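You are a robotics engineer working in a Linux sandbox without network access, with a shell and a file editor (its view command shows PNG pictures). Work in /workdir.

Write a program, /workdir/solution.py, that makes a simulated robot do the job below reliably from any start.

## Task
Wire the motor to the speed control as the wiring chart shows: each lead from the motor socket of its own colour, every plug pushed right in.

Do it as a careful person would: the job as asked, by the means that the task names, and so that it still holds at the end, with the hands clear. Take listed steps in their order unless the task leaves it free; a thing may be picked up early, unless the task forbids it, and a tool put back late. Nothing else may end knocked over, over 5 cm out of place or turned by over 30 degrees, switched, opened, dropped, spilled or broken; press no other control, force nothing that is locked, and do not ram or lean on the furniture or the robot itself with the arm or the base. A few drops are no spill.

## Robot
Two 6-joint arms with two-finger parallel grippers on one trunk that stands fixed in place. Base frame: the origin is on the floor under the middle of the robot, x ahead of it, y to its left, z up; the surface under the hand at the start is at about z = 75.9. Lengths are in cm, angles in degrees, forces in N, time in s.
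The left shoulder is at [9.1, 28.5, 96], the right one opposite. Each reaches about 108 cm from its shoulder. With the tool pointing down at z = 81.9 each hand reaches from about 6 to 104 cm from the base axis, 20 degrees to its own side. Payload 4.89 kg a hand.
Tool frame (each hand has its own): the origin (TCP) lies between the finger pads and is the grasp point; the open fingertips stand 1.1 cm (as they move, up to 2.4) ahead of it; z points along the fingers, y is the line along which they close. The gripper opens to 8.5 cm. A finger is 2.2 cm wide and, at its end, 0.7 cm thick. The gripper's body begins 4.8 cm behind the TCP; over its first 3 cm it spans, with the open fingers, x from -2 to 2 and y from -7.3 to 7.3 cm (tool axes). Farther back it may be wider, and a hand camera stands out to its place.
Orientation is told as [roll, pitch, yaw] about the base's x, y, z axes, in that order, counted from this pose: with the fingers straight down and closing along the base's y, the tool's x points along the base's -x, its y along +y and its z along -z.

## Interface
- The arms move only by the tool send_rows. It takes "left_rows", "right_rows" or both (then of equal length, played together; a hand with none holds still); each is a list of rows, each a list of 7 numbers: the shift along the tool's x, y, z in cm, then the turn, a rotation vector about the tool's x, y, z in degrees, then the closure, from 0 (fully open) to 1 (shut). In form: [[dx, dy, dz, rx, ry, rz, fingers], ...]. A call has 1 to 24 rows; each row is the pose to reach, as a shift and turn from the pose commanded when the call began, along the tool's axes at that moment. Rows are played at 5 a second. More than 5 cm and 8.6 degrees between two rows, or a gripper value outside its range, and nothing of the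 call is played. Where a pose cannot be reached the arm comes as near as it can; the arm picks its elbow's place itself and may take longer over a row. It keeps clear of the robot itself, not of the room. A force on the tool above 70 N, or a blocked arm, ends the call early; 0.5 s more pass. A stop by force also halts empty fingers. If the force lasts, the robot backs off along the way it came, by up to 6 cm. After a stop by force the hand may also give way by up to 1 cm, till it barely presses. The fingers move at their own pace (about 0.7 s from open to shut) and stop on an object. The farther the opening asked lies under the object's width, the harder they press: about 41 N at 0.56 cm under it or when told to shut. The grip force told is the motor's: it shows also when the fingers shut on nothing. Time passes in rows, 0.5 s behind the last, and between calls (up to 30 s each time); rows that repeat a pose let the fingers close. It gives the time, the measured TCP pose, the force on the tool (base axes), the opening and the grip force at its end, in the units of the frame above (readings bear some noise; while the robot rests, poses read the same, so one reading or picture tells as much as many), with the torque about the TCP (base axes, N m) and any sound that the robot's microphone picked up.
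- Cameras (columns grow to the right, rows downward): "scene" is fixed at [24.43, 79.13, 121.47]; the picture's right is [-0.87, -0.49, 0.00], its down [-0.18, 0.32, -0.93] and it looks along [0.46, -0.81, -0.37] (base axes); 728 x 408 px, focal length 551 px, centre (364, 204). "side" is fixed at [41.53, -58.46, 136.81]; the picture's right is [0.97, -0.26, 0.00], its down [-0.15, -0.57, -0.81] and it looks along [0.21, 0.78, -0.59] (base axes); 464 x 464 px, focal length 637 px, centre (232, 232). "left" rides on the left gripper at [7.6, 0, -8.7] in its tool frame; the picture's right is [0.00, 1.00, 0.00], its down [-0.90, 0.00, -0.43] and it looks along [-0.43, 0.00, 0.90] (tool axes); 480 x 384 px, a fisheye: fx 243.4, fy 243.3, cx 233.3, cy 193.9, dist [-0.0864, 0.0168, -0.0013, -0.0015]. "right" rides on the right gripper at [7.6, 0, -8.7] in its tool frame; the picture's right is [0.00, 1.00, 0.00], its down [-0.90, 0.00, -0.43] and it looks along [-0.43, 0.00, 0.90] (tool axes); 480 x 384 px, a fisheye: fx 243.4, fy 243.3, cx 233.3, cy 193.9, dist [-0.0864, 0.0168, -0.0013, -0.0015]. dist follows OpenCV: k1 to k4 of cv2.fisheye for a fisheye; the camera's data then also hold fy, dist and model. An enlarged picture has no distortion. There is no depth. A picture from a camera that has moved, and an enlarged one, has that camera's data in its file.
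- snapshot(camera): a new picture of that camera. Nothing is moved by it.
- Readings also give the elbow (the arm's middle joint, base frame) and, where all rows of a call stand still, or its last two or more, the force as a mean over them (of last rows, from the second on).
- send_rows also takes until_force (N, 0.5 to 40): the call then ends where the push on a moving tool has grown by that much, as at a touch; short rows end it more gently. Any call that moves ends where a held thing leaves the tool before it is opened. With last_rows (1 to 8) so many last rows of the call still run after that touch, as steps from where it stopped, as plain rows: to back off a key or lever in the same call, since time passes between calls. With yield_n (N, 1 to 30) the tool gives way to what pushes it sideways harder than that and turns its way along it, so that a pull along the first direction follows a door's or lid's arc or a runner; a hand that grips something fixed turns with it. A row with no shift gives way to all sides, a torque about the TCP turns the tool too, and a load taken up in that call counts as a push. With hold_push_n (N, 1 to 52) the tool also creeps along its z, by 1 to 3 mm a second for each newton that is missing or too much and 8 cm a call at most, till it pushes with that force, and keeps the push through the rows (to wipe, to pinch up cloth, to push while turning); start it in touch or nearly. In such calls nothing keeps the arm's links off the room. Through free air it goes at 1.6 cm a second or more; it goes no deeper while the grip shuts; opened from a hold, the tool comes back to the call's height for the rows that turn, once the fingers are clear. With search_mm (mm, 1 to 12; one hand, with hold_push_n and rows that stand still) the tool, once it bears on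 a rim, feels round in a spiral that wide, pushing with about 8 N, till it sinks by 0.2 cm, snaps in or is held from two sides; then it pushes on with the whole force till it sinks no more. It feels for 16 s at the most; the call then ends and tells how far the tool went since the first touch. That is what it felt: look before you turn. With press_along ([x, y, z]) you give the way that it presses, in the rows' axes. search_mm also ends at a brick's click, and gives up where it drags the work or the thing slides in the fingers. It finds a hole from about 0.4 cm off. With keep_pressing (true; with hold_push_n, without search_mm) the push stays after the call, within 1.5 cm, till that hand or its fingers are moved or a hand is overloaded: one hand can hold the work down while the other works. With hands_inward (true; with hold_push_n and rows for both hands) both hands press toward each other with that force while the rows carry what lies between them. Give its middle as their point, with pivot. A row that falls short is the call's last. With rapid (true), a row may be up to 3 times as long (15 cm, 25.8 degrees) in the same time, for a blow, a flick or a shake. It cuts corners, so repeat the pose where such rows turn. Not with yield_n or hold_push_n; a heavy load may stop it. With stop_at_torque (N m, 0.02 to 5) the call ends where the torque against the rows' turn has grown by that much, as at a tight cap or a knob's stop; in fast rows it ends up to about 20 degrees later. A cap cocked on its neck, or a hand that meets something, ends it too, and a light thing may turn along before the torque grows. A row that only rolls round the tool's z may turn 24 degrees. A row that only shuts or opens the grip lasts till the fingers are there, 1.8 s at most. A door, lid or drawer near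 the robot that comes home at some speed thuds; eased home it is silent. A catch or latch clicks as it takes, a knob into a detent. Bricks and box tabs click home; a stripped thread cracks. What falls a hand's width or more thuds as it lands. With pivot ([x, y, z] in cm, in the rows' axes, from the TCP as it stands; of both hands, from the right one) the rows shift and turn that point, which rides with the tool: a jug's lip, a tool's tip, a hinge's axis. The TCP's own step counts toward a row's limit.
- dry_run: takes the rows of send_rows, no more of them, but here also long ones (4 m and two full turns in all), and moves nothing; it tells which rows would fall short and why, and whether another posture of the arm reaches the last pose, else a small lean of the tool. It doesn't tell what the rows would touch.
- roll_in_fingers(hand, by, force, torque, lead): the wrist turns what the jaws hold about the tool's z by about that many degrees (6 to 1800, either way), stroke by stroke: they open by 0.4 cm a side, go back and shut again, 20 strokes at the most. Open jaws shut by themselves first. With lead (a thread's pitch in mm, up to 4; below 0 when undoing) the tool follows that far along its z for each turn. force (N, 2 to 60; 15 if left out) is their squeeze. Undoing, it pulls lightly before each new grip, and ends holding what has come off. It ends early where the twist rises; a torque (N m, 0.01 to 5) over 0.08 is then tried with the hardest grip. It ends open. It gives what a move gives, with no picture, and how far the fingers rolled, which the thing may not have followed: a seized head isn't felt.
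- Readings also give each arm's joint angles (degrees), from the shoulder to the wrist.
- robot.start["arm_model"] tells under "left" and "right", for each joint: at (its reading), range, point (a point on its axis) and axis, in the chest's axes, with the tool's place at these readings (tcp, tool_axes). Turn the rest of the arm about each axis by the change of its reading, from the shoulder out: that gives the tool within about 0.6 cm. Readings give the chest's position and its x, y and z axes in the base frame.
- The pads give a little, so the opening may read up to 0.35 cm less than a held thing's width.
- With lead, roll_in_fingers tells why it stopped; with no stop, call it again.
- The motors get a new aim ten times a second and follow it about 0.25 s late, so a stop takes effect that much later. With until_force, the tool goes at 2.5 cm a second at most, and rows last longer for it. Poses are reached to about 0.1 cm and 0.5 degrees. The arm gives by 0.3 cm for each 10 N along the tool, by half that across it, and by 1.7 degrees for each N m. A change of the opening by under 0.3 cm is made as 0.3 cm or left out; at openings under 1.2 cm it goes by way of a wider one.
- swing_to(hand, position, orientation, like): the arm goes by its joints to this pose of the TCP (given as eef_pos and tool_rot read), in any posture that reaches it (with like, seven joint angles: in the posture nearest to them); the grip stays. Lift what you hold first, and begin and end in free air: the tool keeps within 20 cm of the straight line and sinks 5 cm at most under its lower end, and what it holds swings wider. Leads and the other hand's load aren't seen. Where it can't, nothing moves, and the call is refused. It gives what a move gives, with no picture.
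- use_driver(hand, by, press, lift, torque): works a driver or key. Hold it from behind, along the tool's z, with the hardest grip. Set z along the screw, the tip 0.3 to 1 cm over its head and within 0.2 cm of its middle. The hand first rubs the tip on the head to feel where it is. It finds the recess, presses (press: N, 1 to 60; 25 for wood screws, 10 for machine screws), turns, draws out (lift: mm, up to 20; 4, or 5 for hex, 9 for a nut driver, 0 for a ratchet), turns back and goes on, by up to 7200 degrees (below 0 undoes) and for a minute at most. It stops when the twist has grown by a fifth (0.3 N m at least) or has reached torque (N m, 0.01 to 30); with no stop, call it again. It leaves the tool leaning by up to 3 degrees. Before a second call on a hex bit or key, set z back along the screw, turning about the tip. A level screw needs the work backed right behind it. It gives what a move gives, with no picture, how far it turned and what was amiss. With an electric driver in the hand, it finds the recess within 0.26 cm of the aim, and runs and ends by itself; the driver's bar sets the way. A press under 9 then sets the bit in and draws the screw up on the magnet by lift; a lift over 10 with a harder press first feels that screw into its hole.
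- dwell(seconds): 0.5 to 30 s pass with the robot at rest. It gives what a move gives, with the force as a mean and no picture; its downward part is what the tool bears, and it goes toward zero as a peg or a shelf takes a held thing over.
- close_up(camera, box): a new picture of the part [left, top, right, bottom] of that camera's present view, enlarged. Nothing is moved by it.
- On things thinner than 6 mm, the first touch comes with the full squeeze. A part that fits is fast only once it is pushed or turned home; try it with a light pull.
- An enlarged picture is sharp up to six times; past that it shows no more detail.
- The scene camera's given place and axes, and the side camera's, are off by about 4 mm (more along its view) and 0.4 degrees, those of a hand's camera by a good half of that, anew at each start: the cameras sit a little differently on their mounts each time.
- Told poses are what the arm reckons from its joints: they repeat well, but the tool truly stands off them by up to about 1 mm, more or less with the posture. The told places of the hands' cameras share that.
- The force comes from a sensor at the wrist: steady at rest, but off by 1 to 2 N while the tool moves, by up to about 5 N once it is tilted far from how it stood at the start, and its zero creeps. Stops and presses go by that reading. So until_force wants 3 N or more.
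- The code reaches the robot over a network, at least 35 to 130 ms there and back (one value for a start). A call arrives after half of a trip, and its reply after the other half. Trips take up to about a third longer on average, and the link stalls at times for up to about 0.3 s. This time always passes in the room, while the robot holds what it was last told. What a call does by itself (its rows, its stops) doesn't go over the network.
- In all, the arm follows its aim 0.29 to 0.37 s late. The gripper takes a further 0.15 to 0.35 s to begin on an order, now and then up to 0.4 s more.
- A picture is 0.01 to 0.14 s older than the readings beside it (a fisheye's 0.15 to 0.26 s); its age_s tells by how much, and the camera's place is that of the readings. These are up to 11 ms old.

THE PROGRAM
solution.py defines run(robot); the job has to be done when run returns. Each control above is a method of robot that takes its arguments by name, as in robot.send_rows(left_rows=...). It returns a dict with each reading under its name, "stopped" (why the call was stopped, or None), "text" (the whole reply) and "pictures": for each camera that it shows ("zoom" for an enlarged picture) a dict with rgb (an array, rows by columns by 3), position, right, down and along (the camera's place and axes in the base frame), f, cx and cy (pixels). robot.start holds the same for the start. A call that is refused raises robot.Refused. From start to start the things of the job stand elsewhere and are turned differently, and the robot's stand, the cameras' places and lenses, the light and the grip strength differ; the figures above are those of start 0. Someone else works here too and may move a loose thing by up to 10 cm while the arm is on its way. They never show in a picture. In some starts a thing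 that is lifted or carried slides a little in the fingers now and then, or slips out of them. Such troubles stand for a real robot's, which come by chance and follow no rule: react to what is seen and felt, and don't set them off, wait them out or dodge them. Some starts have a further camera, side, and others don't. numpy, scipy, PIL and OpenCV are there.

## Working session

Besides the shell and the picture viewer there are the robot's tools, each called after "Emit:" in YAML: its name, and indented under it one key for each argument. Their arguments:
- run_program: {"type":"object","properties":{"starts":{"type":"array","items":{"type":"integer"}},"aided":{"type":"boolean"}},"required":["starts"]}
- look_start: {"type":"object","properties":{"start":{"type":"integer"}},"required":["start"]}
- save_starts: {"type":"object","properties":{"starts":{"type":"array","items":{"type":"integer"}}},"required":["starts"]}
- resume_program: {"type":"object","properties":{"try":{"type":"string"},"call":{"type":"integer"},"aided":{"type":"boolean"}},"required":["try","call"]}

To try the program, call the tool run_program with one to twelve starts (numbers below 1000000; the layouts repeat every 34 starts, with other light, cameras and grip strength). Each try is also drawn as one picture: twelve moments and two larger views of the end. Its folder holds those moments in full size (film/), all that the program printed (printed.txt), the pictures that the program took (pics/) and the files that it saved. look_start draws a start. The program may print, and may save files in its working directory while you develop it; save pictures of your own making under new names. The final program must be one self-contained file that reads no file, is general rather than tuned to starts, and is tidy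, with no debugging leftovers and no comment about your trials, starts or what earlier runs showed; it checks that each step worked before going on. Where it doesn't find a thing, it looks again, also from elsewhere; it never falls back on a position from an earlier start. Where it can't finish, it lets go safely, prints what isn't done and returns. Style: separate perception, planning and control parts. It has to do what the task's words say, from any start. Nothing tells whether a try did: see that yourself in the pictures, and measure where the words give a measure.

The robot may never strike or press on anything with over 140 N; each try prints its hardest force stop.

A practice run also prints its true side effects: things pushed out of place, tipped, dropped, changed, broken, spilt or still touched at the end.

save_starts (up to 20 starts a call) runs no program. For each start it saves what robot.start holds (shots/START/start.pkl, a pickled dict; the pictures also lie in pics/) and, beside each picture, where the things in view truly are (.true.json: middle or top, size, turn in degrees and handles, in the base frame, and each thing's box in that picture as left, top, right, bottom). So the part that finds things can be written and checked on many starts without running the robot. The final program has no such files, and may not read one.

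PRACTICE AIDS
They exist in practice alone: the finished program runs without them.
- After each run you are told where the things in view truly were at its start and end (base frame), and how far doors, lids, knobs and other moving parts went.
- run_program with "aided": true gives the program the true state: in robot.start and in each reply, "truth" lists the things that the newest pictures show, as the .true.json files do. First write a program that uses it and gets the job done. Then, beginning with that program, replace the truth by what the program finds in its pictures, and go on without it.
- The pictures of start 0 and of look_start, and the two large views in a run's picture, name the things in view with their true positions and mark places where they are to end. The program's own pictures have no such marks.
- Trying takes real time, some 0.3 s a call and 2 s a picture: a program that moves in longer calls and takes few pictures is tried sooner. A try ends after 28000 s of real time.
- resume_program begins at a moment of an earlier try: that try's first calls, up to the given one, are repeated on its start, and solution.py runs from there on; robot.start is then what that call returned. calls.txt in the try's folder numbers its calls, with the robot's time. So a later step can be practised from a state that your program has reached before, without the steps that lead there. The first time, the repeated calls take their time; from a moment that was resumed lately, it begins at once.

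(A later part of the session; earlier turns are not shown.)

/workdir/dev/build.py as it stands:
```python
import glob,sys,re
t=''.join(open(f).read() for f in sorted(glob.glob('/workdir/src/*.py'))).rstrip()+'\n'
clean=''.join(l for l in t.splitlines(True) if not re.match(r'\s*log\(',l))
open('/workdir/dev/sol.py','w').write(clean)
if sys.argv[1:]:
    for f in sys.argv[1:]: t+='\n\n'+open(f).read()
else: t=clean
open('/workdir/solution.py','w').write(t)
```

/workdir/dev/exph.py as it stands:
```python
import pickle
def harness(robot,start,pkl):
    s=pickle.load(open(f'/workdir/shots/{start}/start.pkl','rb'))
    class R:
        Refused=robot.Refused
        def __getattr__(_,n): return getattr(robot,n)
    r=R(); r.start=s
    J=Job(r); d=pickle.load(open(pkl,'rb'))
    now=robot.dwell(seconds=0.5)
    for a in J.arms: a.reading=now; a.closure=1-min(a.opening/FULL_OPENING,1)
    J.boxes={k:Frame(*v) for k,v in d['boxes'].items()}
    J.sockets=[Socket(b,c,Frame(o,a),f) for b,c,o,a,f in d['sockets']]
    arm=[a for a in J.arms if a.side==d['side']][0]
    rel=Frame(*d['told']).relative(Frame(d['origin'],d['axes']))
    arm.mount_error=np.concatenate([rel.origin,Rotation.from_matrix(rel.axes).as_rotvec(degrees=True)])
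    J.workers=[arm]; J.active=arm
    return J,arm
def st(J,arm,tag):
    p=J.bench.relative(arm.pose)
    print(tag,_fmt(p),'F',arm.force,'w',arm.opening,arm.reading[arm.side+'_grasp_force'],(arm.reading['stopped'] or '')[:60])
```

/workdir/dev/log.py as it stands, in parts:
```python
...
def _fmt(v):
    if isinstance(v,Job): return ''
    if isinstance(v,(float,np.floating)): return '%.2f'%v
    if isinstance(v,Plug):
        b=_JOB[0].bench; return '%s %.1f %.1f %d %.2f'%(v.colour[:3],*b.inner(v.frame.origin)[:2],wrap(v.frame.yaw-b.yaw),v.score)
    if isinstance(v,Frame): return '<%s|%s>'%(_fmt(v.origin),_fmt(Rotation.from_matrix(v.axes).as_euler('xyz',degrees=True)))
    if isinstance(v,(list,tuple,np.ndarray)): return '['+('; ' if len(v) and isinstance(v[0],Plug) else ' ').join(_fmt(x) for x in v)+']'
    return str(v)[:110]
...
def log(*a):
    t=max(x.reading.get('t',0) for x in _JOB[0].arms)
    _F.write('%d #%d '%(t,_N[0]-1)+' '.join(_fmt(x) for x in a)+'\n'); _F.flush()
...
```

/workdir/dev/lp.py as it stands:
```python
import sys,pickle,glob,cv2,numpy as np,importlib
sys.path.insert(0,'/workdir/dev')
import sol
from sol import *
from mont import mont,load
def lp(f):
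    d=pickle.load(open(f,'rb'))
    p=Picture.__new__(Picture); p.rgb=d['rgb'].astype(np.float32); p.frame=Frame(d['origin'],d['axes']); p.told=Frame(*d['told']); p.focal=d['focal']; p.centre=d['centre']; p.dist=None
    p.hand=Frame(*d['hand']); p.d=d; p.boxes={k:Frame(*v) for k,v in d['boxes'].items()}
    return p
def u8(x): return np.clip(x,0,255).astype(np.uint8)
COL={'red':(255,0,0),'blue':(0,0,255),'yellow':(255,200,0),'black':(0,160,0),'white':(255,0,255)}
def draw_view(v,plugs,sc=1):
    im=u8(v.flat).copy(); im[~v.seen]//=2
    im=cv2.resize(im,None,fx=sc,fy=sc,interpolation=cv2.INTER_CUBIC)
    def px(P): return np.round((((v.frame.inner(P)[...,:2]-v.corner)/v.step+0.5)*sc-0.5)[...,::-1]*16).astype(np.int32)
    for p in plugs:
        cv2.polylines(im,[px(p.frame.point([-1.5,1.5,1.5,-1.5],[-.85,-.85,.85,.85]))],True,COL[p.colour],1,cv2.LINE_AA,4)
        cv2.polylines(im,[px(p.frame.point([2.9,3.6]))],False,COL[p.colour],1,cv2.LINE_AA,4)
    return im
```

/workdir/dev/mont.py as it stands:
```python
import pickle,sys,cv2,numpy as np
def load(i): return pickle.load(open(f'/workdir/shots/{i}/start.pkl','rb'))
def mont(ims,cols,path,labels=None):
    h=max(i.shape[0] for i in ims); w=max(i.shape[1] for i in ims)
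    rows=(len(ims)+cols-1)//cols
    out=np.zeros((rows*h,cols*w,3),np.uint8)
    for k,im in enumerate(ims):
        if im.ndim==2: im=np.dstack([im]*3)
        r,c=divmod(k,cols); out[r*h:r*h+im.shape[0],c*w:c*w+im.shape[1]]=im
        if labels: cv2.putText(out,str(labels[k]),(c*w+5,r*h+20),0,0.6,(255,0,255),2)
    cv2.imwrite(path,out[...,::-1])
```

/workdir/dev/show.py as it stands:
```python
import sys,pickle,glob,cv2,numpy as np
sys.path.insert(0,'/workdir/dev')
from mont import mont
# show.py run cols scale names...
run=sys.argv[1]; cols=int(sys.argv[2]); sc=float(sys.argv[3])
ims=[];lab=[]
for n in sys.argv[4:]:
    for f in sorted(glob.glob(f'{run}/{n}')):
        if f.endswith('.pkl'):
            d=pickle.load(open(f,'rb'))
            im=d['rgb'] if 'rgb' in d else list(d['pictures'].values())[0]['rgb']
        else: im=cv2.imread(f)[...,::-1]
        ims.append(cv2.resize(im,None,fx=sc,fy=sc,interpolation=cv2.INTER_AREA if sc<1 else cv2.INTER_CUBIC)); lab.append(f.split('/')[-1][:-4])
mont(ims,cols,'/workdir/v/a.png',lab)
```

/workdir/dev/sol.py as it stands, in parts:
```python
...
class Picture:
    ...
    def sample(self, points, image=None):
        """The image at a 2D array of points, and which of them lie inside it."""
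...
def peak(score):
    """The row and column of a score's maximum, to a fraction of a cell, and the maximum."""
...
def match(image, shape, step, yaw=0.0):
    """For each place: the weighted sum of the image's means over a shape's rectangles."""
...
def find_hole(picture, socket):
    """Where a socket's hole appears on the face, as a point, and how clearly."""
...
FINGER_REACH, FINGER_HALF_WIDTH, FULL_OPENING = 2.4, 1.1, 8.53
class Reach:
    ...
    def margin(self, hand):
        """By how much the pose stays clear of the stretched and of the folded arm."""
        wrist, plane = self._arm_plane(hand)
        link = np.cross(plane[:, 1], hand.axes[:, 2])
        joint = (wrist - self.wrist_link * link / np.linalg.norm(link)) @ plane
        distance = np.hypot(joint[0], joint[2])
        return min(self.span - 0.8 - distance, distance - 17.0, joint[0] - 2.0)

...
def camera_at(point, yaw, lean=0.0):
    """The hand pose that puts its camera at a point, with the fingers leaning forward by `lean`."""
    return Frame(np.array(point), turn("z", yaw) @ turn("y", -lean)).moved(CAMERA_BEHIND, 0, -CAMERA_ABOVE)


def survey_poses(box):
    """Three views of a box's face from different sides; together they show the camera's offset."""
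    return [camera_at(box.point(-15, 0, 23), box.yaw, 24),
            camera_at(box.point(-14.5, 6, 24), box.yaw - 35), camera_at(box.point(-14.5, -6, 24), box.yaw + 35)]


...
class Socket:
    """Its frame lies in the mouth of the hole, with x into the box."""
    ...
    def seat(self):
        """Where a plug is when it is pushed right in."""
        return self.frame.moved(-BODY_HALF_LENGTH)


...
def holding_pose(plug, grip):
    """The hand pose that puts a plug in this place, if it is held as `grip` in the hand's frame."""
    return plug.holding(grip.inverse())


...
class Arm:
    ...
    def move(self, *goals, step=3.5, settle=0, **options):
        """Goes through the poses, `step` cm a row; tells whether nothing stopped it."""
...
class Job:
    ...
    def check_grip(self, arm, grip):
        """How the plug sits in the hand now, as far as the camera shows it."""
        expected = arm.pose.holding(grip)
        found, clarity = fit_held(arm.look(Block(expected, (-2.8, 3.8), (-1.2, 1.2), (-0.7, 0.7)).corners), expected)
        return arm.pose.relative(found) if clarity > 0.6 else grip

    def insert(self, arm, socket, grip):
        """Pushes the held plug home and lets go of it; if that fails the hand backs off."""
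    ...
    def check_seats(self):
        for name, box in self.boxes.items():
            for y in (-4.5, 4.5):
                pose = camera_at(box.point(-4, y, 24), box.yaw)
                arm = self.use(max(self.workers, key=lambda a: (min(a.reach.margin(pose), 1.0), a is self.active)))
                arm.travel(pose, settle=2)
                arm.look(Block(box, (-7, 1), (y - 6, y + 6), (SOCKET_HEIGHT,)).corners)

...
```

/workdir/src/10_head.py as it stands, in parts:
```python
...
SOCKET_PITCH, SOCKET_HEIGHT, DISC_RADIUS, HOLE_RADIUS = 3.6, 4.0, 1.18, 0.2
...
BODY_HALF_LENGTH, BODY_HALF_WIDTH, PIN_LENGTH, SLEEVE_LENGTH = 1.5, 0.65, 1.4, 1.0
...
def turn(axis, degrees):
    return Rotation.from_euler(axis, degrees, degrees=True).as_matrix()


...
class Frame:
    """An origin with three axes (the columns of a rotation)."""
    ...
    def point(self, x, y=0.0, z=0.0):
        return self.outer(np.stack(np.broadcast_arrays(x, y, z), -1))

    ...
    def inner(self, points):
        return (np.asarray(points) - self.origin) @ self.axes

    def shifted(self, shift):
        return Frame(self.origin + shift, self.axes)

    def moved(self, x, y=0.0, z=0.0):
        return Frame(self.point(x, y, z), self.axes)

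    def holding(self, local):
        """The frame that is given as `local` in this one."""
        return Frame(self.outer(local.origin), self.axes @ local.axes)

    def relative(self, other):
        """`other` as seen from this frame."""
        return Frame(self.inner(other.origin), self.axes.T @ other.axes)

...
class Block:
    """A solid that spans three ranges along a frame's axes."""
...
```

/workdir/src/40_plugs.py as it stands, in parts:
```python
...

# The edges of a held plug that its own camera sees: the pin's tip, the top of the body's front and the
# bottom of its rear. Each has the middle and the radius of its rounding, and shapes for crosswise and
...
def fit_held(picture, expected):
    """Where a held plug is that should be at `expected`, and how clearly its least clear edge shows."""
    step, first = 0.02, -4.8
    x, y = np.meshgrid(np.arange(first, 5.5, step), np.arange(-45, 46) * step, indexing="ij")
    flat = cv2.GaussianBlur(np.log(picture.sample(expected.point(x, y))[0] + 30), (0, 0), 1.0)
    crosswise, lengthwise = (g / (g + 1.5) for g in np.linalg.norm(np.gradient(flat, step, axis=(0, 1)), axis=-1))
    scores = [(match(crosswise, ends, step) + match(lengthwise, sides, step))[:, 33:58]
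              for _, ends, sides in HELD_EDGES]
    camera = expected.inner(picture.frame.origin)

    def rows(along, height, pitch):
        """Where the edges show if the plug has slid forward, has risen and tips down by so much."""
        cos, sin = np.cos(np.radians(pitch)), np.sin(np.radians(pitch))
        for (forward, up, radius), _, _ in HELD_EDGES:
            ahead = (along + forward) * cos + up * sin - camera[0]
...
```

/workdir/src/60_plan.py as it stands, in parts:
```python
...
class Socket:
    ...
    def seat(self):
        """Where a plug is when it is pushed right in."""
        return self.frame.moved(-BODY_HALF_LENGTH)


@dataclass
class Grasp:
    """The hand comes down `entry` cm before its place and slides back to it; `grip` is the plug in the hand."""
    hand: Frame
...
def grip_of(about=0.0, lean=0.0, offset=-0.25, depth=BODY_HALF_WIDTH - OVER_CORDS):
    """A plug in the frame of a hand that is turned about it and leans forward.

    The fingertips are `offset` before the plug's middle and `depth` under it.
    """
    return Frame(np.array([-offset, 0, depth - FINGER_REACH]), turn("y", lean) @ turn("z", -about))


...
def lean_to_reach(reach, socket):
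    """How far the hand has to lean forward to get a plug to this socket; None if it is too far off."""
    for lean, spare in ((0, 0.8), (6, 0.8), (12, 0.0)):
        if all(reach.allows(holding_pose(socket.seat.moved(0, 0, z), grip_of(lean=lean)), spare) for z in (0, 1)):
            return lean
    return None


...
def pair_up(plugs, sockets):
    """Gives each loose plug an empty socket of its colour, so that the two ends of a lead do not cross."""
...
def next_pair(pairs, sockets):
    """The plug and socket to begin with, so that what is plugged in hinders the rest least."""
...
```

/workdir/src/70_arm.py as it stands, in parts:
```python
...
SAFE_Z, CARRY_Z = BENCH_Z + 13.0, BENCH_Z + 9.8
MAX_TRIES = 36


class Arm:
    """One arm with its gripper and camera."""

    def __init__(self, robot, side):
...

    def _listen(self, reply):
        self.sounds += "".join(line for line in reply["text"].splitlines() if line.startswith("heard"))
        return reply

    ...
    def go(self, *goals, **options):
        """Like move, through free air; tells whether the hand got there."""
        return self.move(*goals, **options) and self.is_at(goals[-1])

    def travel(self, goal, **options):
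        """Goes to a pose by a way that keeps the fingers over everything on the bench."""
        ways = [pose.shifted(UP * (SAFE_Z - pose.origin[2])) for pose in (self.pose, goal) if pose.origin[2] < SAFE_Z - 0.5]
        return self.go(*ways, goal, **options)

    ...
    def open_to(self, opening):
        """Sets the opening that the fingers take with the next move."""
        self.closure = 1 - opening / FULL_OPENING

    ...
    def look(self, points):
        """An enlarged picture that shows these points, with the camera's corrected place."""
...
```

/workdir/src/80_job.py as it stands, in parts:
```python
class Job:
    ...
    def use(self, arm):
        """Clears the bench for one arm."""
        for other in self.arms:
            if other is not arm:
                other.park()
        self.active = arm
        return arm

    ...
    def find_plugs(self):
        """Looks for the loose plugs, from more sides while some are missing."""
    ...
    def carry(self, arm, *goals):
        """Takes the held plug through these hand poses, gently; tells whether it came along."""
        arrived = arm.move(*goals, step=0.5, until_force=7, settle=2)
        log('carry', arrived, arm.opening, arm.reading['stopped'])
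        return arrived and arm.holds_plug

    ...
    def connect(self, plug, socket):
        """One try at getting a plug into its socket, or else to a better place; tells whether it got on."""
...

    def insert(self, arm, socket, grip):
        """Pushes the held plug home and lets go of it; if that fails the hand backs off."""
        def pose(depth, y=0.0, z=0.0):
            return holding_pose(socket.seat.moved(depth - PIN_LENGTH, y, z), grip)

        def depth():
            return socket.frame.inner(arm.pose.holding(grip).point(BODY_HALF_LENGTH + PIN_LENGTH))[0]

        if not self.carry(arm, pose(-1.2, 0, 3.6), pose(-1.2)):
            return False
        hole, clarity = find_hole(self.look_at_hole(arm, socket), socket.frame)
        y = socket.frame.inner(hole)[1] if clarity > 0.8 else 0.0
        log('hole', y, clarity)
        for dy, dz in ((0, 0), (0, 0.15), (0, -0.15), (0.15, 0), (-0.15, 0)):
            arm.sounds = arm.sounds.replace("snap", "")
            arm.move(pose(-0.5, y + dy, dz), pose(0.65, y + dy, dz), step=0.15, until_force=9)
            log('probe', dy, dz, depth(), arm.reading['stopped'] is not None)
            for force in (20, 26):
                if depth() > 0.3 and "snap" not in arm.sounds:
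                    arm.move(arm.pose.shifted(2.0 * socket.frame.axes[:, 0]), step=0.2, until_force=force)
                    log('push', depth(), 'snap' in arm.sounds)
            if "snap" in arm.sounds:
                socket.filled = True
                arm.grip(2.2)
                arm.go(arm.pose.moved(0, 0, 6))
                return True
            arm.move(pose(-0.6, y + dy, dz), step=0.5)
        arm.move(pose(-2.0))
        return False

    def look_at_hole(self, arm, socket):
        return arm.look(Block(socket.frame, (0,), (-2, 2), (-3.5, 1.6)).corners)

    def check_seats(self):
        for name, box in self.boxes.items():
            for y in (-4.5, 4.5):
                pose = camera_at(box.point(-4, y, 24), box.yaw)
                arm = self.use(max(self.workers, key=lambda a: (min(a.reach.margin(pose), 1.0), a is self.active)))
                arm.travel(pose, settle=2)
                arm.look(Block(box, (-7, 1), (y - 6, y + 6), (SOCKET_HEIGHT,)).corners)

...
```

```bash
cd /workdir && cat > dev/odd.py <<'E'
"""prints only the tries that were not plain sailing"""
import sys,re,glob
for d in sys.argv[1:]:
    T=open(d+'/log.txt').read().split('NEXT')
    print('==',d,len(T)-1,'tries', open(d+'/printed.txt').read()[:300] if glob.glob(d+'/printed.txt') else '')
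    for i,b in enumerate(T[1:]):
        tag=T[i].rsplit('\n',1)[-1]
        L=[re.sub(r'^\d+ #\d+ *','',l) for l in b.split('\n')[:-1]]
        L=[l for l in L if not l.startswith(('plugs','close'))]
        keys=[l.split()[0] for l in L[1:]]
        plain=keys[:11]==['grasp','down','grip','carry','held','carry','hole','probe','!','push'] and 'False' in L[2]
        if plain:
            v=[float(x) for x in re.findall(r'-?\d+\.\d+',L[5])]
            plain=abs(v[4])<5 and max(map(abs,v[:3]))<0.25 and v[6]>0.7
        if not plain:
            s=' | '.join(l[:130] for l in L if not re.match(r'carry True [13]\.\d+ None|! heard: snap$',l))
            s=re.sub(r'-?0\.00\b','0',s); s=re.sub(r'(\d\.\d)0\b',r'\1',s).replace(' False','')
            print(tag,s)
E
python3 dev/odd.py runs/012*
```

```text
== runs/012_start1 12 tries 
30 #9    [blu -1.0 -17.3 -81 0.88] motor 0 | grasp right [3.95 7.41 0 <[0.75 0 -2.52]|[-6.89 1.21 -80.07]>] | down [0.01 -0.04 -0.04] | grip 3.08 29.8 | spot <[-6.0 -16.03 0.65]|[0 0 -75.03]>
57 #13    [red -1.2 -32.7 -81 1.0] motor 0 | grasp right [3.8 6.5 0 <[0.4 0 -2.52]|[-7.0 0 -90]>] | down [-0.03 -0.07 -0.05] | grip 3.0 29.6 | spot <[-6.0 -32.61 0.65]|[0 0 -81.97]>
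211 #35    [bla -8.7 6.7 88 1.02] control 0 | grasp left [2.4 0.17 0 <[0.25 0 -2.22]|[0 0 0]>] | down [0.01 0.08 0.06] | grip 1.33 30.2 | held <[-0.18 0.01 0.1]|[0 -0.17 0]> 1.06 | hole -0.01 1.23 | probe 0 0 -0.01 True | probe 0 0.15 0.54 | push 1.29 True
393 #59    [whi -11.4 9.6 99 0.77] control 0 | grasp left [2.4 0 0 <[0.25 0 -2.22]|[0 0 0]>] | down [0.02 0.05 0.04] | grip 1.33 30 | held <[-0.01 -0.01 0.01]|[0 -0.14 0]> 0.83 | hole -0.02 1.24 | probe 0 0 0.16 True | probe 0 0.15 0.51 | push 1.41 True
== runs/012_start13 11 tries 
86 #18    [red -1.2 6.3 82 0.99] control 0 | grasp left [3.8 6.5 0 <[0.4 0 -2.52]|[7.0 0 90]>] | down [-0.04 -0.04 -0.07] True | grip 3.04 27.3 | spot <[-7.5 7.61 0.65]|[0 0 82.32]>
288 #46    [bla -8.4 -36.1 -72 0.9] motor 0 | grasp right [2.4 0 0 <[0.25 0 -2.22]|[0 0 0]>] | down [0.02 0.03 0.01] | grip 1.32 27.4 | held <[-0.17 -0.06 0.03]|[0 0.59 0]> 1.19 | hole 0.02 1.11 | probe 0 0 0.47 | push 1.29 | push 1.44 True
329 #52    [whi -11.4 -31.8 -89 0.87] motor 0 | grasp right [2.4 0 0 <[0.25 0 -2.22]|[0 0 0]>] | down [-0.04 -0.04 -0.26] True | grip 1.32 26.9 | held <[-0.07 -0.04 0.03]|[0 -0.66 0]> 0.9 | hole 0.01 1.29 | probe 0 0 0.5 | push 1.42 True
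453 #70    [yel -16.2 1.7 81 0.99] control 0 | grasp right [2.4 0.09 0 <[0.25 0 -2.22]|[0 0 0]>] | down [0 0.04 0.05] | grip 1.28 27.2 | held <[-0.01 0 0.03]|[0 -1.05 0]> 1.13 | hole 0.05 1.26 | probe 0 0 0.48 | push 1.43 True | ! right hand out of reach, approached as far as the arm can: row 3 (row 3: joint 3 at its end (1 is at the shoul | ! left hand out of reach, approached as far as the arm can: row 19 (row 19: joint 3 at its end (1 is at the shou
== runs/012_start22 12 tries 
39 #12    [bla -9.2 2.7 88 1.02] control 0 | grasp right [2.4 0.11 0 <[0.25 0 -2.22]|[0 0 0]>] | down [0 0 -0.05] | grip 1.32 38.2 | held <[0.01 0.03 -0.14]|[0 -6.25 0]> 1.19 | hole -0.02 1.3 | probe 0 0 0.52 | push 0.76 | push 0.77 | probe 0 0.15 0.46 | push 0.77 | push 0.78 | probe 0 -0.15 0.09 True | probe 0.15 0 0.27 True | probe -0.15 0 0.26 True | held <[-0.01 -0.01 0.05]|[0 4.93 0]> 1.18 | hole 0 1.24 | probe 0 0 0.49 | push 1.48 True
127 #20    [red -1.3 10.8 89 1.04] control 0 | grasp left [3.8 6.16 0 <[0.4 0 -2.52]|[0 0 90]>] | down [0.04 -0.02 -0.03] | grip 3.0 37.6 | spot <[-9.5 7.68 0.65]|[0 0 89.43]>
294 #42    [red -1.2 -31.5 -89 1.0] motor 0 | grasp right [3.8 6.34 0 <[0 0 -2.52]|[-7.0 0 -90]>] | down [-0.09 -0.01 -0.09] | grip 3.0 37.6 | spot <[-6.0 -31.38 0.65]|[0 0 -88.95]>
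360 #52    [red -9.6 9.3 99 0.93] control 0 | grasp right [2.4 0 0 <[0.25 0 -2.22]|[0 0 0]>] | down [-0.07 0.04 -0.01] | grip 1.32 38.0 | held <[-0.06 0.06 -0.02]|[0 0.01 0]> 1.17 | hole 0.01 1.21 | probe 0 0 0.6 | push 0.88 | push 0.88 | probe 0 0.15 0.38 | push 0.87 | push 0.88 | probe 0 -0.15 -0.05 True | probe 0.15 0 0.41 | push 0.92 | push 0.93 | probe -0.15 0 -0.03 True | held <[0.03 -0.04 -0.03]|[0 2.11 0]> 1.17 | hole -0.02 1.17 | probe 0 0 0.44 | push 1.35 True
== runs/012_start5 14 tries 
28 #9    [blu -0.9 -21.6 -90 0.97] motor 0 | grasp right [3.8 6.9 0 <[0.75 0 -2.52]|[-7.0 0 -90]>] | down [-0.05 -0.05 -0.05] | grip 2.99 34.0 | spot <[-6.5 -20.24 0.65]|[0 0 -88.57]> | carry True 2.99 None
116 #23    [red -1.8 10.2 89 1.05] control 0 | grasp left [3.8 6.0 0 <[0 0 -2.52]|[0 0 90]>] | down [0.04 -0.01 -0.03] | grip 2.99 30.8 | spot <[-6.0 9.91 0.65]|[0 0 88.92]> | carry True 2.99 None
186 #33    [red -2.0 -30.5 -80 0.98] motor 0 | grasp right [3.8 6.34 0 <[0 0 -2.52]|[-7.0 0 -90]>] | down [0 0.01 -0.07] | grip 3.04 30.7 | spot <[-6.0 -25.92 0.65]|[0 0 -81.61]>
254 #43    [red -6.6 9.0 60 1.05] control 0 | grasp right [3.8 6.0 0 <[0 0 -2.52]|[0 0 -90]>] | down [0 0.03 -0.07] | grip 2.99 34.1 | spot <[-12.0 14.72 0.65]|[0 0 61.06]> | carry True 2.99 None
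402 #65    [red -11.6 10.8 62 0.93] control 0 | grasp right [2.4 0 0 <[0.25 0 -2.22]|[0 0 0]>] | down [0 0.01 0.01] | grip 1.28 33.7 | held <[-0.03 -0.01 0.05]|[0 -0.88 0]> 1.12 | hole -0.05 1.27 | probe 0 0 0.18 True | probe 0 0.15 0.5 | push 1.44 True
485 #77    [yel -16.8 1.6 98 1.01] control 0 | grasp right [2.4 0 0 <[0.25 0 -2.22]|[0 0 0]>] | down [0.04 0.06 0.03] | grip 1.28 33.8 | held <[-0.02 0 0.03]|[0 -1.33 0]> 1.11 | hole -0.03 1.21 | probe 0 0 0.18 True | probe 0 0.15 0.45 | push 1.44 True
```

```bash
cd /workdir && python3 - <<'E'
import sys; sys.path.insert(0,'/workdir/dev')
from lp import *
for n in (13,14,15,16,17,53,54,55,56,57):
    f=glob.glob('runs/012_start22/%03d_*.pkl'%n)[0]; p=lp(f)
    col=p.d['note']['socket'][0]
    T=[t for t in p.d['truth'] if t['name']==col+' plug']; T=min(T,key=lambda t:np.linalg.norm(p.hand.inner(t['centre'])))
    print(f[16:],np.round(p.hand.inner(T['centre']),2),T['tilt'],T['foot_top_z'],np.round(Rotation.from_matrix(p.hand.axes).as_euler('xyz',degrees=True),1))
E
rm -f v/a.png; python3 dev/show.py runs/012_start22 5 0.62 '01[3-7]*.pkl' '05[3-7]*.pkl'; grep -n "#5[3-7] " runs/012_start22/log.txt | cut -c1-80
```

```text
/013_look_closely.pkl [ -7.29  -0.26 -14.42] 90 [75.9, 77.2] [ 0.1  0.4 88.4]
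/014_check_grip.pkl [ 0.35  0.01 -2.3 ] 91 [82.8, 84.1] [ 0.1 -0.2  0.1]
/015_look_at_hole.pkl [ 0.39 -0.01 -2.26] 85 [79.2, 81.0] [-0.2  6.1 -0.3]
/016_check_grip.pkl [ 0.41 -0.03 -2.28] 84 [82.7, 84.5] [ 0.1  6.2 -0.1]
/017_look_at_hole.pkl [ 0.39 -0.02 -2.29] 89 [79.3, 80.7] [-0.1  1.3 -0.1]
/053_look_closely.pkl [ -7.65   0.02 -14.79] 90 [75.9, 77.2] [ 0.1 -0.2 99.3]
/054_check_grip.pkl [ 0.36  0.01 -2.22] 90 [82.8, 84.1] [-0.  -0.1 -0.4]
/055_look_at_hole.pkl [ 0.39 -0.01 -2.26] 88 [79.1, 80.6] [-0.  -0.1 -0.4]
/056_check_grip.pkl [ 0.34 -0.03 -2.32] 88 [82.7, 84.2] [-0.1 -0.1 -0.3]
/057_look_at_hole.pkl [ 0.33 -0.02 -2.29] 90 [79.3, 80.6] [-0.3 -2.  -0.3]
111:366 #53 close  [red -9.5 9.2 96 0.97; whi -12.3 14.2 78 0.71]
112:366 #53 grasp right [2.40 0.00 0 <[0.25 -0.00 -2.22]|[0.00 0.00 0.00]>]
113:371 #53 down [-0.07 0.04 -0.01] False
114:373 #53 grip 1.32 38.00
115:382 #53 carry True 1.32 None
116:382 #54 held <[-0.06 0.06 -0.02]|[-0.00 0.01 0.00]> 1.17
117:388 #54 carry True 1.27 None
118:388 #55 hole 0.01 1.21
119:392 #55 probe 0 0 0.60 False
120:394 #55 push 0.88 False
121:396 #55 push 0.88 False
122:400 #55 probe 0 0.15 0.38 False
123:402 #55 push 0.87 False
124:404 #55 push 0.88 False
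125:408 #55 probe 0 -0.15 -0.05 True
126:412 #55 probe 0.15 0 0.41 False
127:414 #55 push 0.92 False
128:416 #55 push 0.93 False
129:420 #55 probe -0.15 0 -0.03 True
130:428 #55 carry True 1.27 None
131:428 #56 held <[0.03 -0.04 -0.03]|[0.00 2.11 -0.00]> 1.17
132:435 #56 carry True 1.27 None
133:435 #57 hole -0.02 1.17
134:439 #57 probe 0 0 0.44 False
135:439 #57   ! heard: snap
136:441 #57 push 1.35 True
```

View /workdir/v/a.png

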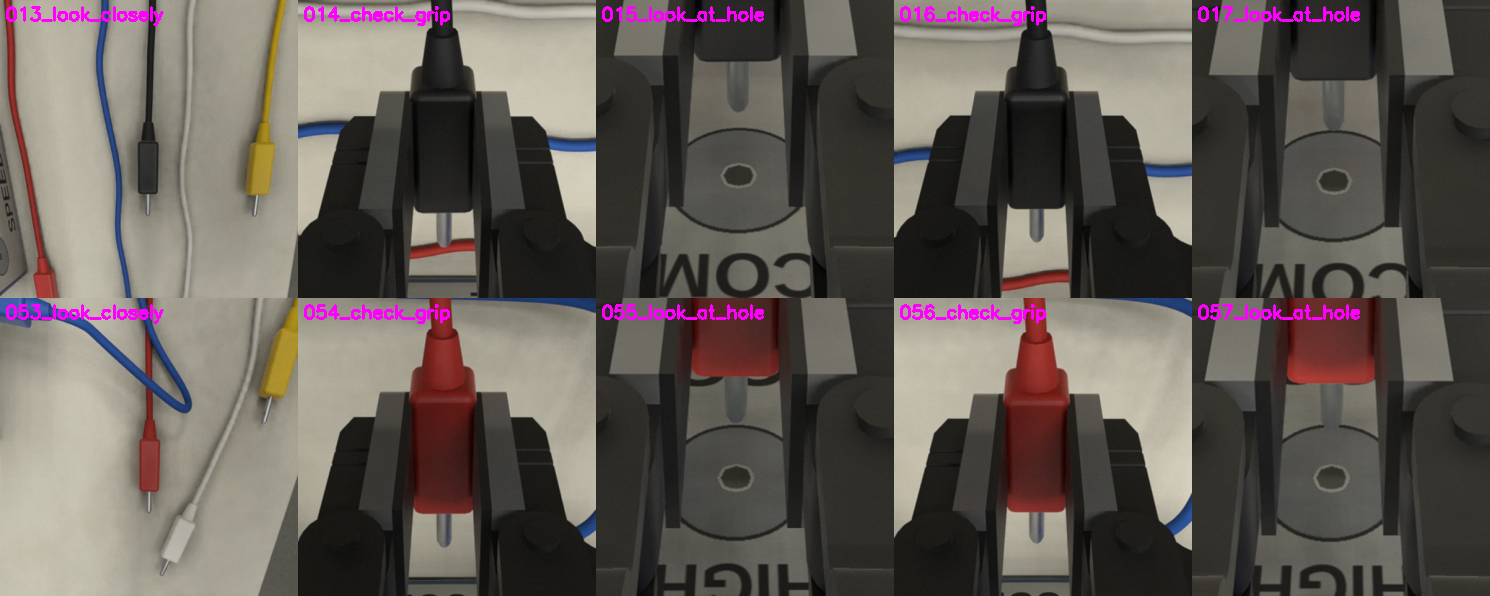

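```bash
cd /workdir && awk '$2>386 && $2<393' runs/012_start22/calls.txt; cat > /tmp/e1.py <<'E'
def run(robot):
    J,arm=harness(robot,22,'/workdir/runs/012_start22/055_look_at_hole.pkl')
    d=pickle.load(open('/workdir/runs/012_start22/055_look_at_hole.pkl','rb'))
    grip=Frame(*d['note']['grip']); S=Frame(*d['note']['socket'][1:]); arm.closure=1
    def pose(depth,y=0,z=0,pitch=0,yaw=0):
        tip=Frame(S.point(depth,y,z),S.axes@turn('ZY',[yaw,pitch]))
        return holding_pose(tip.moved(-2.9),grip)
    def rep(tag):
        tip=S.relative(arm.pose.holding(grip).moved(2.9))
        print(tag,_fmt(tip),arm.force,arm.reading['right_moment'],arm.opening,'snap' in arm.sounds,(arm.reading['stopped'] or '')[:40]); 
    for extra in (0,2.5,5):
        arm.sounds=''
        arm.move(pose(-0.6,0.04,0.07,extra),step=0.3,settle=2); rep('pre %s'%extra)
        arm.move(pose(0.65,0.04,0.07,extra),step=0.15,until_force=9); rep('probe')
        arm.move(arm.pose.shifted(2*S.axes[:,0]),step=0.2,until_force=20); rep('push')
        if 'snap' not in arm.sounds:
            x=S.inner(arm.pose.holding(grip).point(2.9))[0]
            for a in (2,4):
                arm.move(*[pose(1.45,0.04,0.07,extra+a*np.sin(k*np.pi/4)) for k in range(9)],step=1); rep('rock %d'%a)
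                if 'snap' in arm.sounds: break
        arm.move(pose(-1.0,0.04,0.07,extra),step=0.3); rep('out')
        g=J.check_grip(arm,grip); print('  grip',_fmt(grip.relative(g)), [t['tilt'] for t in _LAST[0]['truth'] if t['name']=='red plug'])
E
python3 dev/build.py dev/log.py dev/exph.py /tmp/e1.py
```

```text
184 387.4 s send_rows
185 388.9 s send_rows
186 389.0 s close_up
187 392.3 s send_rows
```

Emit:
resume_program:
  try: "012_start22"
  call: 186
  aided: true

```text
start 22: the program ran to its end; ended at 428 s after 21 calls; force stops 0; side effects: patch red lead a is still touched; picture: runs/013_start22/film.png
truly, at the start (base frame, cm): yellow patch lead middle [66.1, -17.9, 76.2]; yellow plug middle [66.4, 2.6, 76.5], turned 67.0 degrees; yellow plug middle [65.7, -38.4, 76.5], turned -86.0 degrees; white patch lead middle [70.8, -3.4, 76.2]; white plug middle [71.2, 17.1, 76.5], turned 73.0 degrees; white plug middle [70.4, -23.9, 76.5], turned -95.0 degrees; black patch lead middle [72.7, -18.1, 76.2]; black plug middle [73.5, 2.3, 76.5], turned 77.0 degrees; black plug middle [71.8, -38.6, 76.5], turned -90.0 degrees; blue patch lead middle [75.7, -4.5, 76.2]; blue plug middle [75.0, 16.0, 76.5], turned 119.0 degrees; blue plug middle [76.3, -25.0, 76.5], turned -103.0 degrees; red patch lead middle [81.0, -10.2, 76.2]; red plug middle [81.2, 10.3, 76.5], turned 95.0 degrees; red plug middle [81.0, -30.7, 76.5], turned -96.0 degrees
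truly, at the end (base frame, cm): yellow patch lead middle [66.1, -17.9, 76.2]; yellow plug middle [66.4, 2.6, 76.5], turned 48.0 degrees; yellow plug middle [65.7, -38.4, 76.5], turned -83.0 degrees; white patch lead middle [70.4, -6.5, 77.0]; white plug middle [70.2, 13.1, 76.5], turned 167.0 degrees; white plug middle [81.2, -19.9, 79.9], turned 171.0 degrees; black patch lead middle [72.2, -21.4, 77.0]; black plug middle [81.2, -7.7, 79.9], turned 50.0 degrees; black plug middle [72.7, -41.3, 76.5], turned -164.0 degrees; blue patch lead middle [72.5, -4.4, 78.0]; blue plug middle [81.2, 3.1, 79.9], turned 38.0 degrees; blue plug middle [81.2, -16.3, 79.9], turned 37.0 degrees; red patch lead middle [72.2, -10.8, 78.0]; red plug middle [79.3, -0.6, 80.8], turned -6.0 degrees; red plug middle [81.2, -23.5, 79.9], turned 22.0 degrees; meter switch middle [101.6, -1.0, 78.2], turned to 0.0 degrees (shut 0.0, open 90.0)
truly, parts that move: meter switch turns from 0 (shut) to 90 (open) degrees: 0 at the start, 0 to 0 on the way, 0 at the end; red mains switch turns from 0 (shut) to 90 (open) degrees: 0 at the start, 0 to 0 on the way, 0 at the end
pre 0 <[-0.64 0.01 0.05]|[0.00 -0.09 0.27]> [ 0.5 -0.2  0. ] [0.04, 0.03, 0.01] 1.27 False 
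probe <[0.64 0.05 0.12]|[-0.20 0.21 0.07]> [-3.1 -1.3  1.2] [0.0, -0.05, -0.01] 1.27 False 
push <[0.88 0.05 0.13]|[0.10 0.61 -0.13]> [-2.5 -0.8  2.5] [-0.03, -0.11, -0.01] 1.27 False stopped in row 7 (right hand): the force
rock 2 <[1.34 0.07 0.11]|[-0.10 -0.39 -0.03]> [-8.3 -1.3  2.3] [0.04, -0.13, 0.0] 1.27 True 
out <[-0.80 0.01 0.02]|[-0.10 -0.09 -0.03]> [0.5 0.  0. ] [0.03, 0.06, 0.02] 1.27 True 
  grip <[0.05 -0.05 -0.04]|[-0.00 1.76 -0.00]> [88, 90]
pre 2.5 <[-0.62 0.03 0.06]|[0.20 2.61 -0.13]> [-0.3  0.  -0.2] [0.04, -0.06, 0.0] 1.27 False 
probe <[0.62 0.04 0.10]|[-0.30 2.51 0.37]> [-3.4 -1.7  1.9] [-0.01, -0.04, -0.03] 1.27 False 
push <[0.66 0.05 0.10]|[-0.10 2.91 0.17]> [-2.5 -0.8  2. ] [-0.01, -0.1, -0.01] 1.27 False stopped in row 6 (right hand): the force
rock 2 <[0.92 0.06 0.07]|[-0.30 2.31 -0.13]> [-21.2  -4.2   4.2] [-0.09, -0.03, -0.05] 1.27 False 
rock 4 <[1.43 0.08 -0.13]|[0.10 3.01 0.27]> [-20.1  -2.9   1.9] [0.03, 0.28, -0.01] 1.27 True 
out <[-0.31 -0.02 0.21]|[0.20 1.61 -0.13]> [ 0.  -0.2  0. ] [0.05, -0.01, 0.02] 1.27 True 
  grip <[-0.02 -0.07 -0.11]|[0.00 -6.88 -0.00]> [91, 90]
pre 5 <[-0.62 0.09 0.02]|[0.20 5.01 0.27]> [ 0.  -0.4  0.1] [0.1, -0.03, 0.01] 1.27 False 
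probe <[0.39 0.06 -0.13]|[-0.20 5.61 -0.13]> [-5.2  1.9 -3.7] [-0.02, 0.12, 0.07] 1.27 False 
push <[0.89 0.04 -0.17]|[-0.40 5.81 -0.23]> [-1.6  1.2 -2.3] [-0.01, -0.08, 0.04] 1.27 False stopped in row 7 (right hand): the force
rock 2 <[0.95 0.05 -0.15]|[0.40 5.31 0.07]> [-13.3   1.8  -7.1] [0.05, 0.27, -0.01] 1.27 False 
rock 4 <[1.43 0.05 -0.14]|[-0.10 5.31 0.17]> [-13.9   0.2 -11. ] [0.11, 0.28, 0.02] 1.27 True 
out <[-0.46 -0.02 0.80]|[-0.10 3.61 -0.03]> [ 0.3 -0.2 -0.3] [0.06, 0.03, 0.03] 1.27 True 
  grip <[-0.08 -0.00 -0.09]|[-0.00 -1.04 -0.00]> [86, 90]
```

```bash
cd /workdir
rm -f v/a.png; python3 dev/show.py runs/012_start22 4 0.7 '*check_seats.pkl'; cp v/a.png v/b.png;  python3 dev/show.py runs/012_start5 4 0.7 '*check_seats.pkl'; python3 -c "
import cv2,numpy as np
cv2.imwrite('v/a.png',np.vstack([cv2.imread('v/a.png'),cv2.imread('v/b.png')]))"
```

```text
(no output)
```

View /workdir/v/a.png

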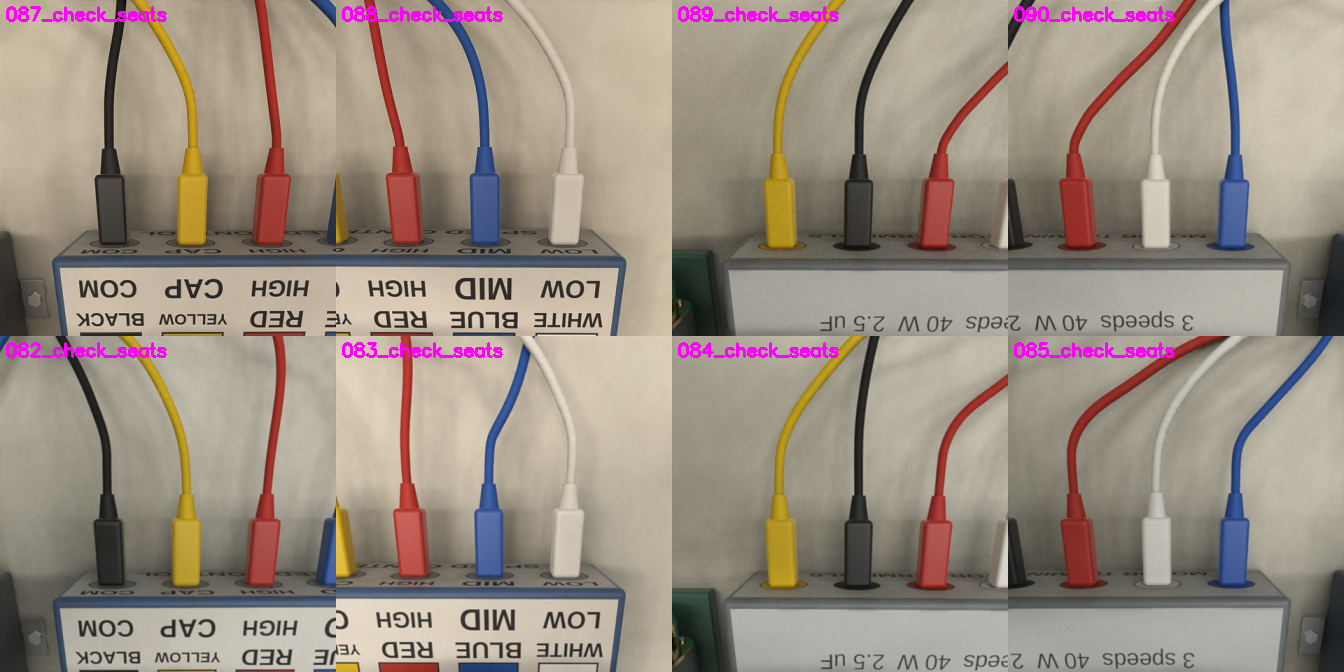

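```bash
cd /workdir && python3 - <<'E'
p='src/40_plugs.py'; t=open(p).read()
t=t.replace('''    flat = cv2.GaussianBlur(np.log(picture.sample(expected.point(x, y))[0] + 30), (0, 0), 1.0)
    crosswise, lengthwise = (g / (g + 1.5) for g in np.linalg.norm(np.gradient(flat, step, axis=(0, 1)), axis=-1))
''','''    crosswise, lengthwise = edge_maps(picture.sample(expected.point(x, y))[0], step)
''')
t=t.replace('''# The edges of a held plug''','''def edge_maps(flat, step):
    """How clearly edges run across and along a flattened picture's first axis, from 0 to 1."""
    smooth = cv2.GaussianBlur(np.log(flat + 30), (0, 0), 1.0)
    return (g / (g + 1.5) for g in np.linalg.norm(np.gradient(smooth, step, axis=(0, 1)), axis=-1))


def seat_gap(picture, seat):
    """How far a plug stands out from its seat, as seen from above, and how clearly a plug shows there."""
    step = 0.025
    x, y = np.meshgrid(np.arange(-200, 101) * step, np.arange(-50, 51) * step, indexing="ij")
    crosswise, lengthwise = edge_maps(picture.sample(seat.point(x, y, 0.45))[0], step)
    crosswise, lengthwise = ndimage.maximum_filter1d(crosswise, 3, 0), ndimage.maximum_filter1d(lengthwise, 9, 1)
    ends = [(0.6, (-1.52, -1.48), (0.3, 0.55)), (0.4, (1.48, 1.52), (-1, 0.5)), (-0.5, (-1.2, 1.2), (-1, 0.3))]
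    sides = [(0.8, (-1.35, 0.6), (0.62, 0.68)), (-0.5, (-2.8, -1.8), (0.62, 0.68))]
    (row, _), clarity = peak((match(crosswise, ends, step) + match(lengthwise, sides, step))[140:215, 44:57])
    return (60 - row) * step, clarity


# The edges of a held plug''')
open(p,'w').write(t)
E
python3 dev/build.py dev/log.py; cat > /tmp/s.py <<'E'
import sys; sys.path.insert(0,'/workdir/dev')
from lp import *
for f in sorted(glob.glob(sys.argv[1]+'/*check_seats.pkl')):
    p=lp(f); o=[]; no=[]
    for b,c,org,ax,filled in p.d['sockets']:
        S=Socket(b,c,Frame(org,ax)); y=S.frame.inner(p.d['points'].mean(0))[1]
        if abs(y)<float(sys.argv[2]):
            g,cl=seat_gap(p,S.seat); o.append('%s %.2f %.2f'%(c[:3],g,cl))
            no.append('%.2f'%max(seat_gap(p,S.seat.moved(dx,dy))[1] for dx,dy in((0,1.8*np.sign(y)),(-2.5,0))))
    print(f[9:-16],o,no)
E
python3 /tmp/s.py 'runs/012*' 4.6
```

```text
start1/075 ['bla -0.06 1.39', 'yel -0.10 1.26', 'red -0.06 1.28'] ['0.46', '0.46', '0.50']
start1/076 ['red -0.02 1.22', 'blu -0.14 1.31', 'whi -0.05 1.16'] ['0.58', '0.45', '0.45']
start1/077 ['yel -0.06 1.18', 'bla -0.14 1.34', 'red -0.13 1.25'] ['0.54', '0.45', '0.52']
start1/078 ['red -0.14 1.22', 'whi -0.05 1.22', 'blu -0.16 1.27'] ['0.52', '0.46', '0.47']
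start13/074 ['bla -0.02 1.39', 'yel -0.03 1.30', 'red 0.00 1.31'] ['0.56', '0.42', '0.44']
start13/075 ['red 0.03 1.21', 'blu -0.01 1.28', 'whi -0.02 1.22'] ['0.60', '0.42', '0.42']
start13/076 ['yel -0.06 1.30', 'bla -0.12 1.45', 'red -0.11 1.34'] ['0.48', '0.40', '0.67']
start13/077 ['red -0.10 1.34', 'whi -0.01 1.31', 'blu -0.12 1.37'] ['0.65', '0.64', '0.55']
start22/082 ['bla -0.02 1.37', 'yel -0.03 1.26', 'red -0.02 1.30'] ['0.55', '0.40', '0.40']
start22/083 ['red 0.05 1.30', 'blu -0.05 1.29', 'whi 0.03 1.18'] ['0.57', '0.55', '0.51']
start22/084 ['yel -0.08 1.20', 'bla -0.13 1.41', 'red -0.13 1.31'] ['0.48', '0.42', '0.51']
start22/085 ['red -0.09 1.23', 'whi -0.00 1.25', 'blu -0.12 1.31'] ['0.44', '0.43', '0.43']
start5/087 ['bla -0.05 1.44', 'yel -0.06 1.32', 'red -0.05 1.30'] ['0.43', '0.44', '0.54']
start5/088 ['red -0.03 1.34', 'blu -0.15 1.32', 'whi -0.04 1.20'] ['0.42', '0.50', '0.50']
start5/089 ['yel -0.03 1.18', 'bla -0.08 1.34', 'red 0.07 1.26'] ['0.46', '0.42', '0.50']
start5/090 ['red 0.03 1.18', 'whi -0.01 1.21', 'blu -0.10 1.26'] ['0.54', '0.42', '0.41']
```

```bash
cd /workdir && python3 - <<'E'
p='src/80_job.py'; t=open(p).read()
i=t.index('    def insert(self'); j=t.index('def run(robot)')
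t=t[:i]+'''    def insert(self, arm, socket, grip):
        """Feels the held plug into the hole and pushes it home; if that fails the hand backs off."""
        def pose(depth, y=0.0, z=0.0):
            return holding_pose(socket.seat.moved(depth - PIN_LENGTH, y, z), grip)

        if not self.carry(arm, pose(-2.8, 0, 3.6), pose(-2.8), pose(-1.8)):
            return False
        log('second', grip.relative(self.check_grip(arm, grip)))
        hole, clarity = find_hole(self.look_at_hole(arm, socket), socket.frame)
        y = socket.frame.inner(hole)[1] if clarity > 0.8 else 0.0
        log('hole', y, clarity)
        for dy, dz in PROBES:
            arm.move(pose(-0.5, y + dy, dz), pose(0.65, y + dy, dz), step=0.15, until_force=9)
            log('probe', dy, dz, socket.frame.inner(arm.pose.holding(grip).point(2.9)), arm.reading['stopped'] is not None)
            if socket.depth_of(arm.pose.holding(grip)) > 0.3:
                if self.push_home(arm, socket, grip):
                    return True
                break
            arm.move(pose(-0.6, y + dy, dz), step=0.5)
        arm.move(pose(-3.0), step=0.5)
        return False

    def push_home(self, arm, socket, grip):
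        """Pushes a plug whose pin is in the hole till it snaps in, rocking it if it binds, and lets go."""
        arm.hears("snap")
        arm.move(arm.pose.shifted(2.0 * socket.frame.axes[:, 0]), step=0.2, until_force=20)
        socket.filled = arm.hears("snap")
        log('push', socket.depth_of(arm.pose.holding(grip)), socket.filled)
        if not socket.filled:
            pin = arm.pose.holding(grip).moved(BODY_HALF_LENGTH + 1.0)
            arm.move(*(pin.holding(Frame(np.array([push, 0, 0]), turn("y", pitch))).holding(pin.relative(arm.pose))
                       for push, pitch in ROCKING))
            socket.filled = arm.hears("snap")
            log('rock', socket.depth_of(arm.pose.holding(grip)), socket.filled, arm.force)
        if socket.filled:
            arm.grip(2.2)
            arm.go(arm.pose.moved(0, 0, 6))
        return socket.filled

    def look_at_hole(self, arm, socket):
        return arm.look(Block(socket.frame, (0,), (-2, 2), (-2, 2)).corners)

    # ---------------------------------------------------------------- checking

    def look_from(self, pose):
        """The arm that gets its camera to a pose most easily, now there."""
        arm = self.use(max(self.workers, key=lambda a: (min(a.reach.margin(pose), 1.0), a is self.active)))
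        arm.open_to(FULL_OPENING)
        arm.travel(pose, settle=2)
        return arm

    def check_seats(self):
        """Looks at every filled socket and sees to those that are not; tells whether all were fine."""
        fine = True
        for name, box in self.boxes.items():
            unchecked = [s for s in self.sockets if s.filled and s.box == name]
            for y in (0, 6, -6):
                if not unchecked:
                    break
                arm = self.look_from(camera_at(box.point(-5, y, 25), box.yaw, 12))
                picture = arm.look(Block(box, (-6, 1), (-9, 9), (SOCKET_HEIGHT,)).corners)
                gaps = [seat_gap(picture, socket.seat) for socket in unchecked]
                log('seats', name, gaps)
                for socket, (gap, clarity) in zip(unchecked, gaps):
                    if clarity > 0.85 and gap > 0.28:
                        self.push_again(socket, gap)
                        fine = False
                unchecked = [socket for socket, (_, clarity) in zip(unchecked, gaps) if clarity <= 0.85]
            for socket in unchecked:
                arm = self.look_from(survey_poses(socket.frame.moved(0, 0, -SOCKET_HEIGHT))[0])
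                if find_hole(self.look_at_hole(arm, socket), socket.frame)[1] > 0.95:
                    socket.filled = fine = False
        return fine

    def push_again(self, socket, gap):
        """Takes hold of a plug that stands out of its socket and pushes it home."""
        arm = self.use(max(self.workers, key=lambda a: a.reach.margin(holding_pose(socket.seat, grip_of()))))
        grip = grip_of(lean=lean_to_reach(arm.reach, socket) or 0, offset=-0.5)
        hand = holding_pose(socket.seat.moved(-gap), grip)
        arm.open_to(2.4)
        if arm.travel(hand.moved(0, 0, 6)) and arm.move(hand, step=0.5, until_force=5):
            arm.grip(0)
            if arm.holds_plug and self.push_home(arm, socket, grip):
                return
        socket.filled = True
        arm.grip(2.2)
        arm.go(arm.pose.moved(0, 0, 6))

    # ---------------------------------------------------------------- the whole job

    def wire(self):
        for _ in range(MAX_TRIES):
            complete = all(s.filled for s in self.sockets)
            if complete or [arm for arm in self.arms if arm.hears("pop")]:
                if self.check_seats() and complete:
                    return
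                continue
            self.find_plugs()
            pairs = pair_up(self.loose, self.sockets)
            if not pairs and not self.mirages:
                return
            if not pairs:
                self.mirages = []
                continue
            plug, socket = next_pair(pairs, self.sockets)
            log('NEXT', self, [plug], socket.box, socket.failures)
            socket.failures += not self.connect(plug, socket)


'''+t[j:]
open(p,'w').write(t)

p='src/70_arm.py'; t=open(p).read()
t=t.replace('''MAX_TRIES = 36
''','''MAX_TRIES = 36
# Places (sideways, up) to try the pin at, and the steps (push, pitch) of rocking it in.
PROBES = ((0, 0), (0, 0.15), (0, -0.15), (0.15, 0.05), (-0.15, 0.05), (0, 0.3), (0, -0.3))
ROCKING = ((0.4, 0), (0.8, -1.2), (0.85, -2.5), (0.85, -3.8), (0.85, -2), (0.85, 0), (0.85, 2), (0.85, 3.8),
           (0.85, 2), (0.85, 0), (0.65, 0))
''')
t=t.replace('''    def _listen(self, reply):''','''    def hears(self, sound):
        """Whether this sound was heard since it was last asked for."""
        heard, self.sounds = sound in self.sounds, self.sounds.replace(sound, "")
        return heard

    def _listen(self, reply):''')
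open(p,'w').write(t)

p='src/60_plan.py'; t=open(p).read()
t=t.replace('''        return self.frame.moved(-BODY_HALF_LENGTH)
''','''        return self.frame.moved(-BODY_HALF_LENGTH)

    def depth_of(self, plug):
        """How far the pin of a plug with this frame is past the mouth."""
        return self.seat.inner(plug.origin)[0] + PIN_LENGTH
''')
open(p,'w').write(t)
E
python3 dev/build.py dev/log.py && python3 -c "import sys; sys.path.insert(0,'dev'); import sol"
python3 - <<'E'
p='/workdir/dev/odd.py'; t=open(p).read()
t=t.replace("keys[:11]==['grasp','down','grip','carry','held','carry','hole','probe','!','push']","keys[:12]==['grasp','down','grip','carry','held','carry','held','second','hole','probe','!','push']")
t=t.replace("not l.startswith(('plugs','close'))]","not l.startswith(('plugs','close','seats'))]")
t=t.replace("        if not plain:\n","        if keys==['grasp','down','grip','spot','carry'] and 'True' in L[-1]: print(tag,L[0],'shifted'); continue\n        if not plain:\n")
t=t.replace("re.match(r'carry True","re.match(r'second|carry True")
open(p,'w').write(t)
E
```

```text
(no output)
```

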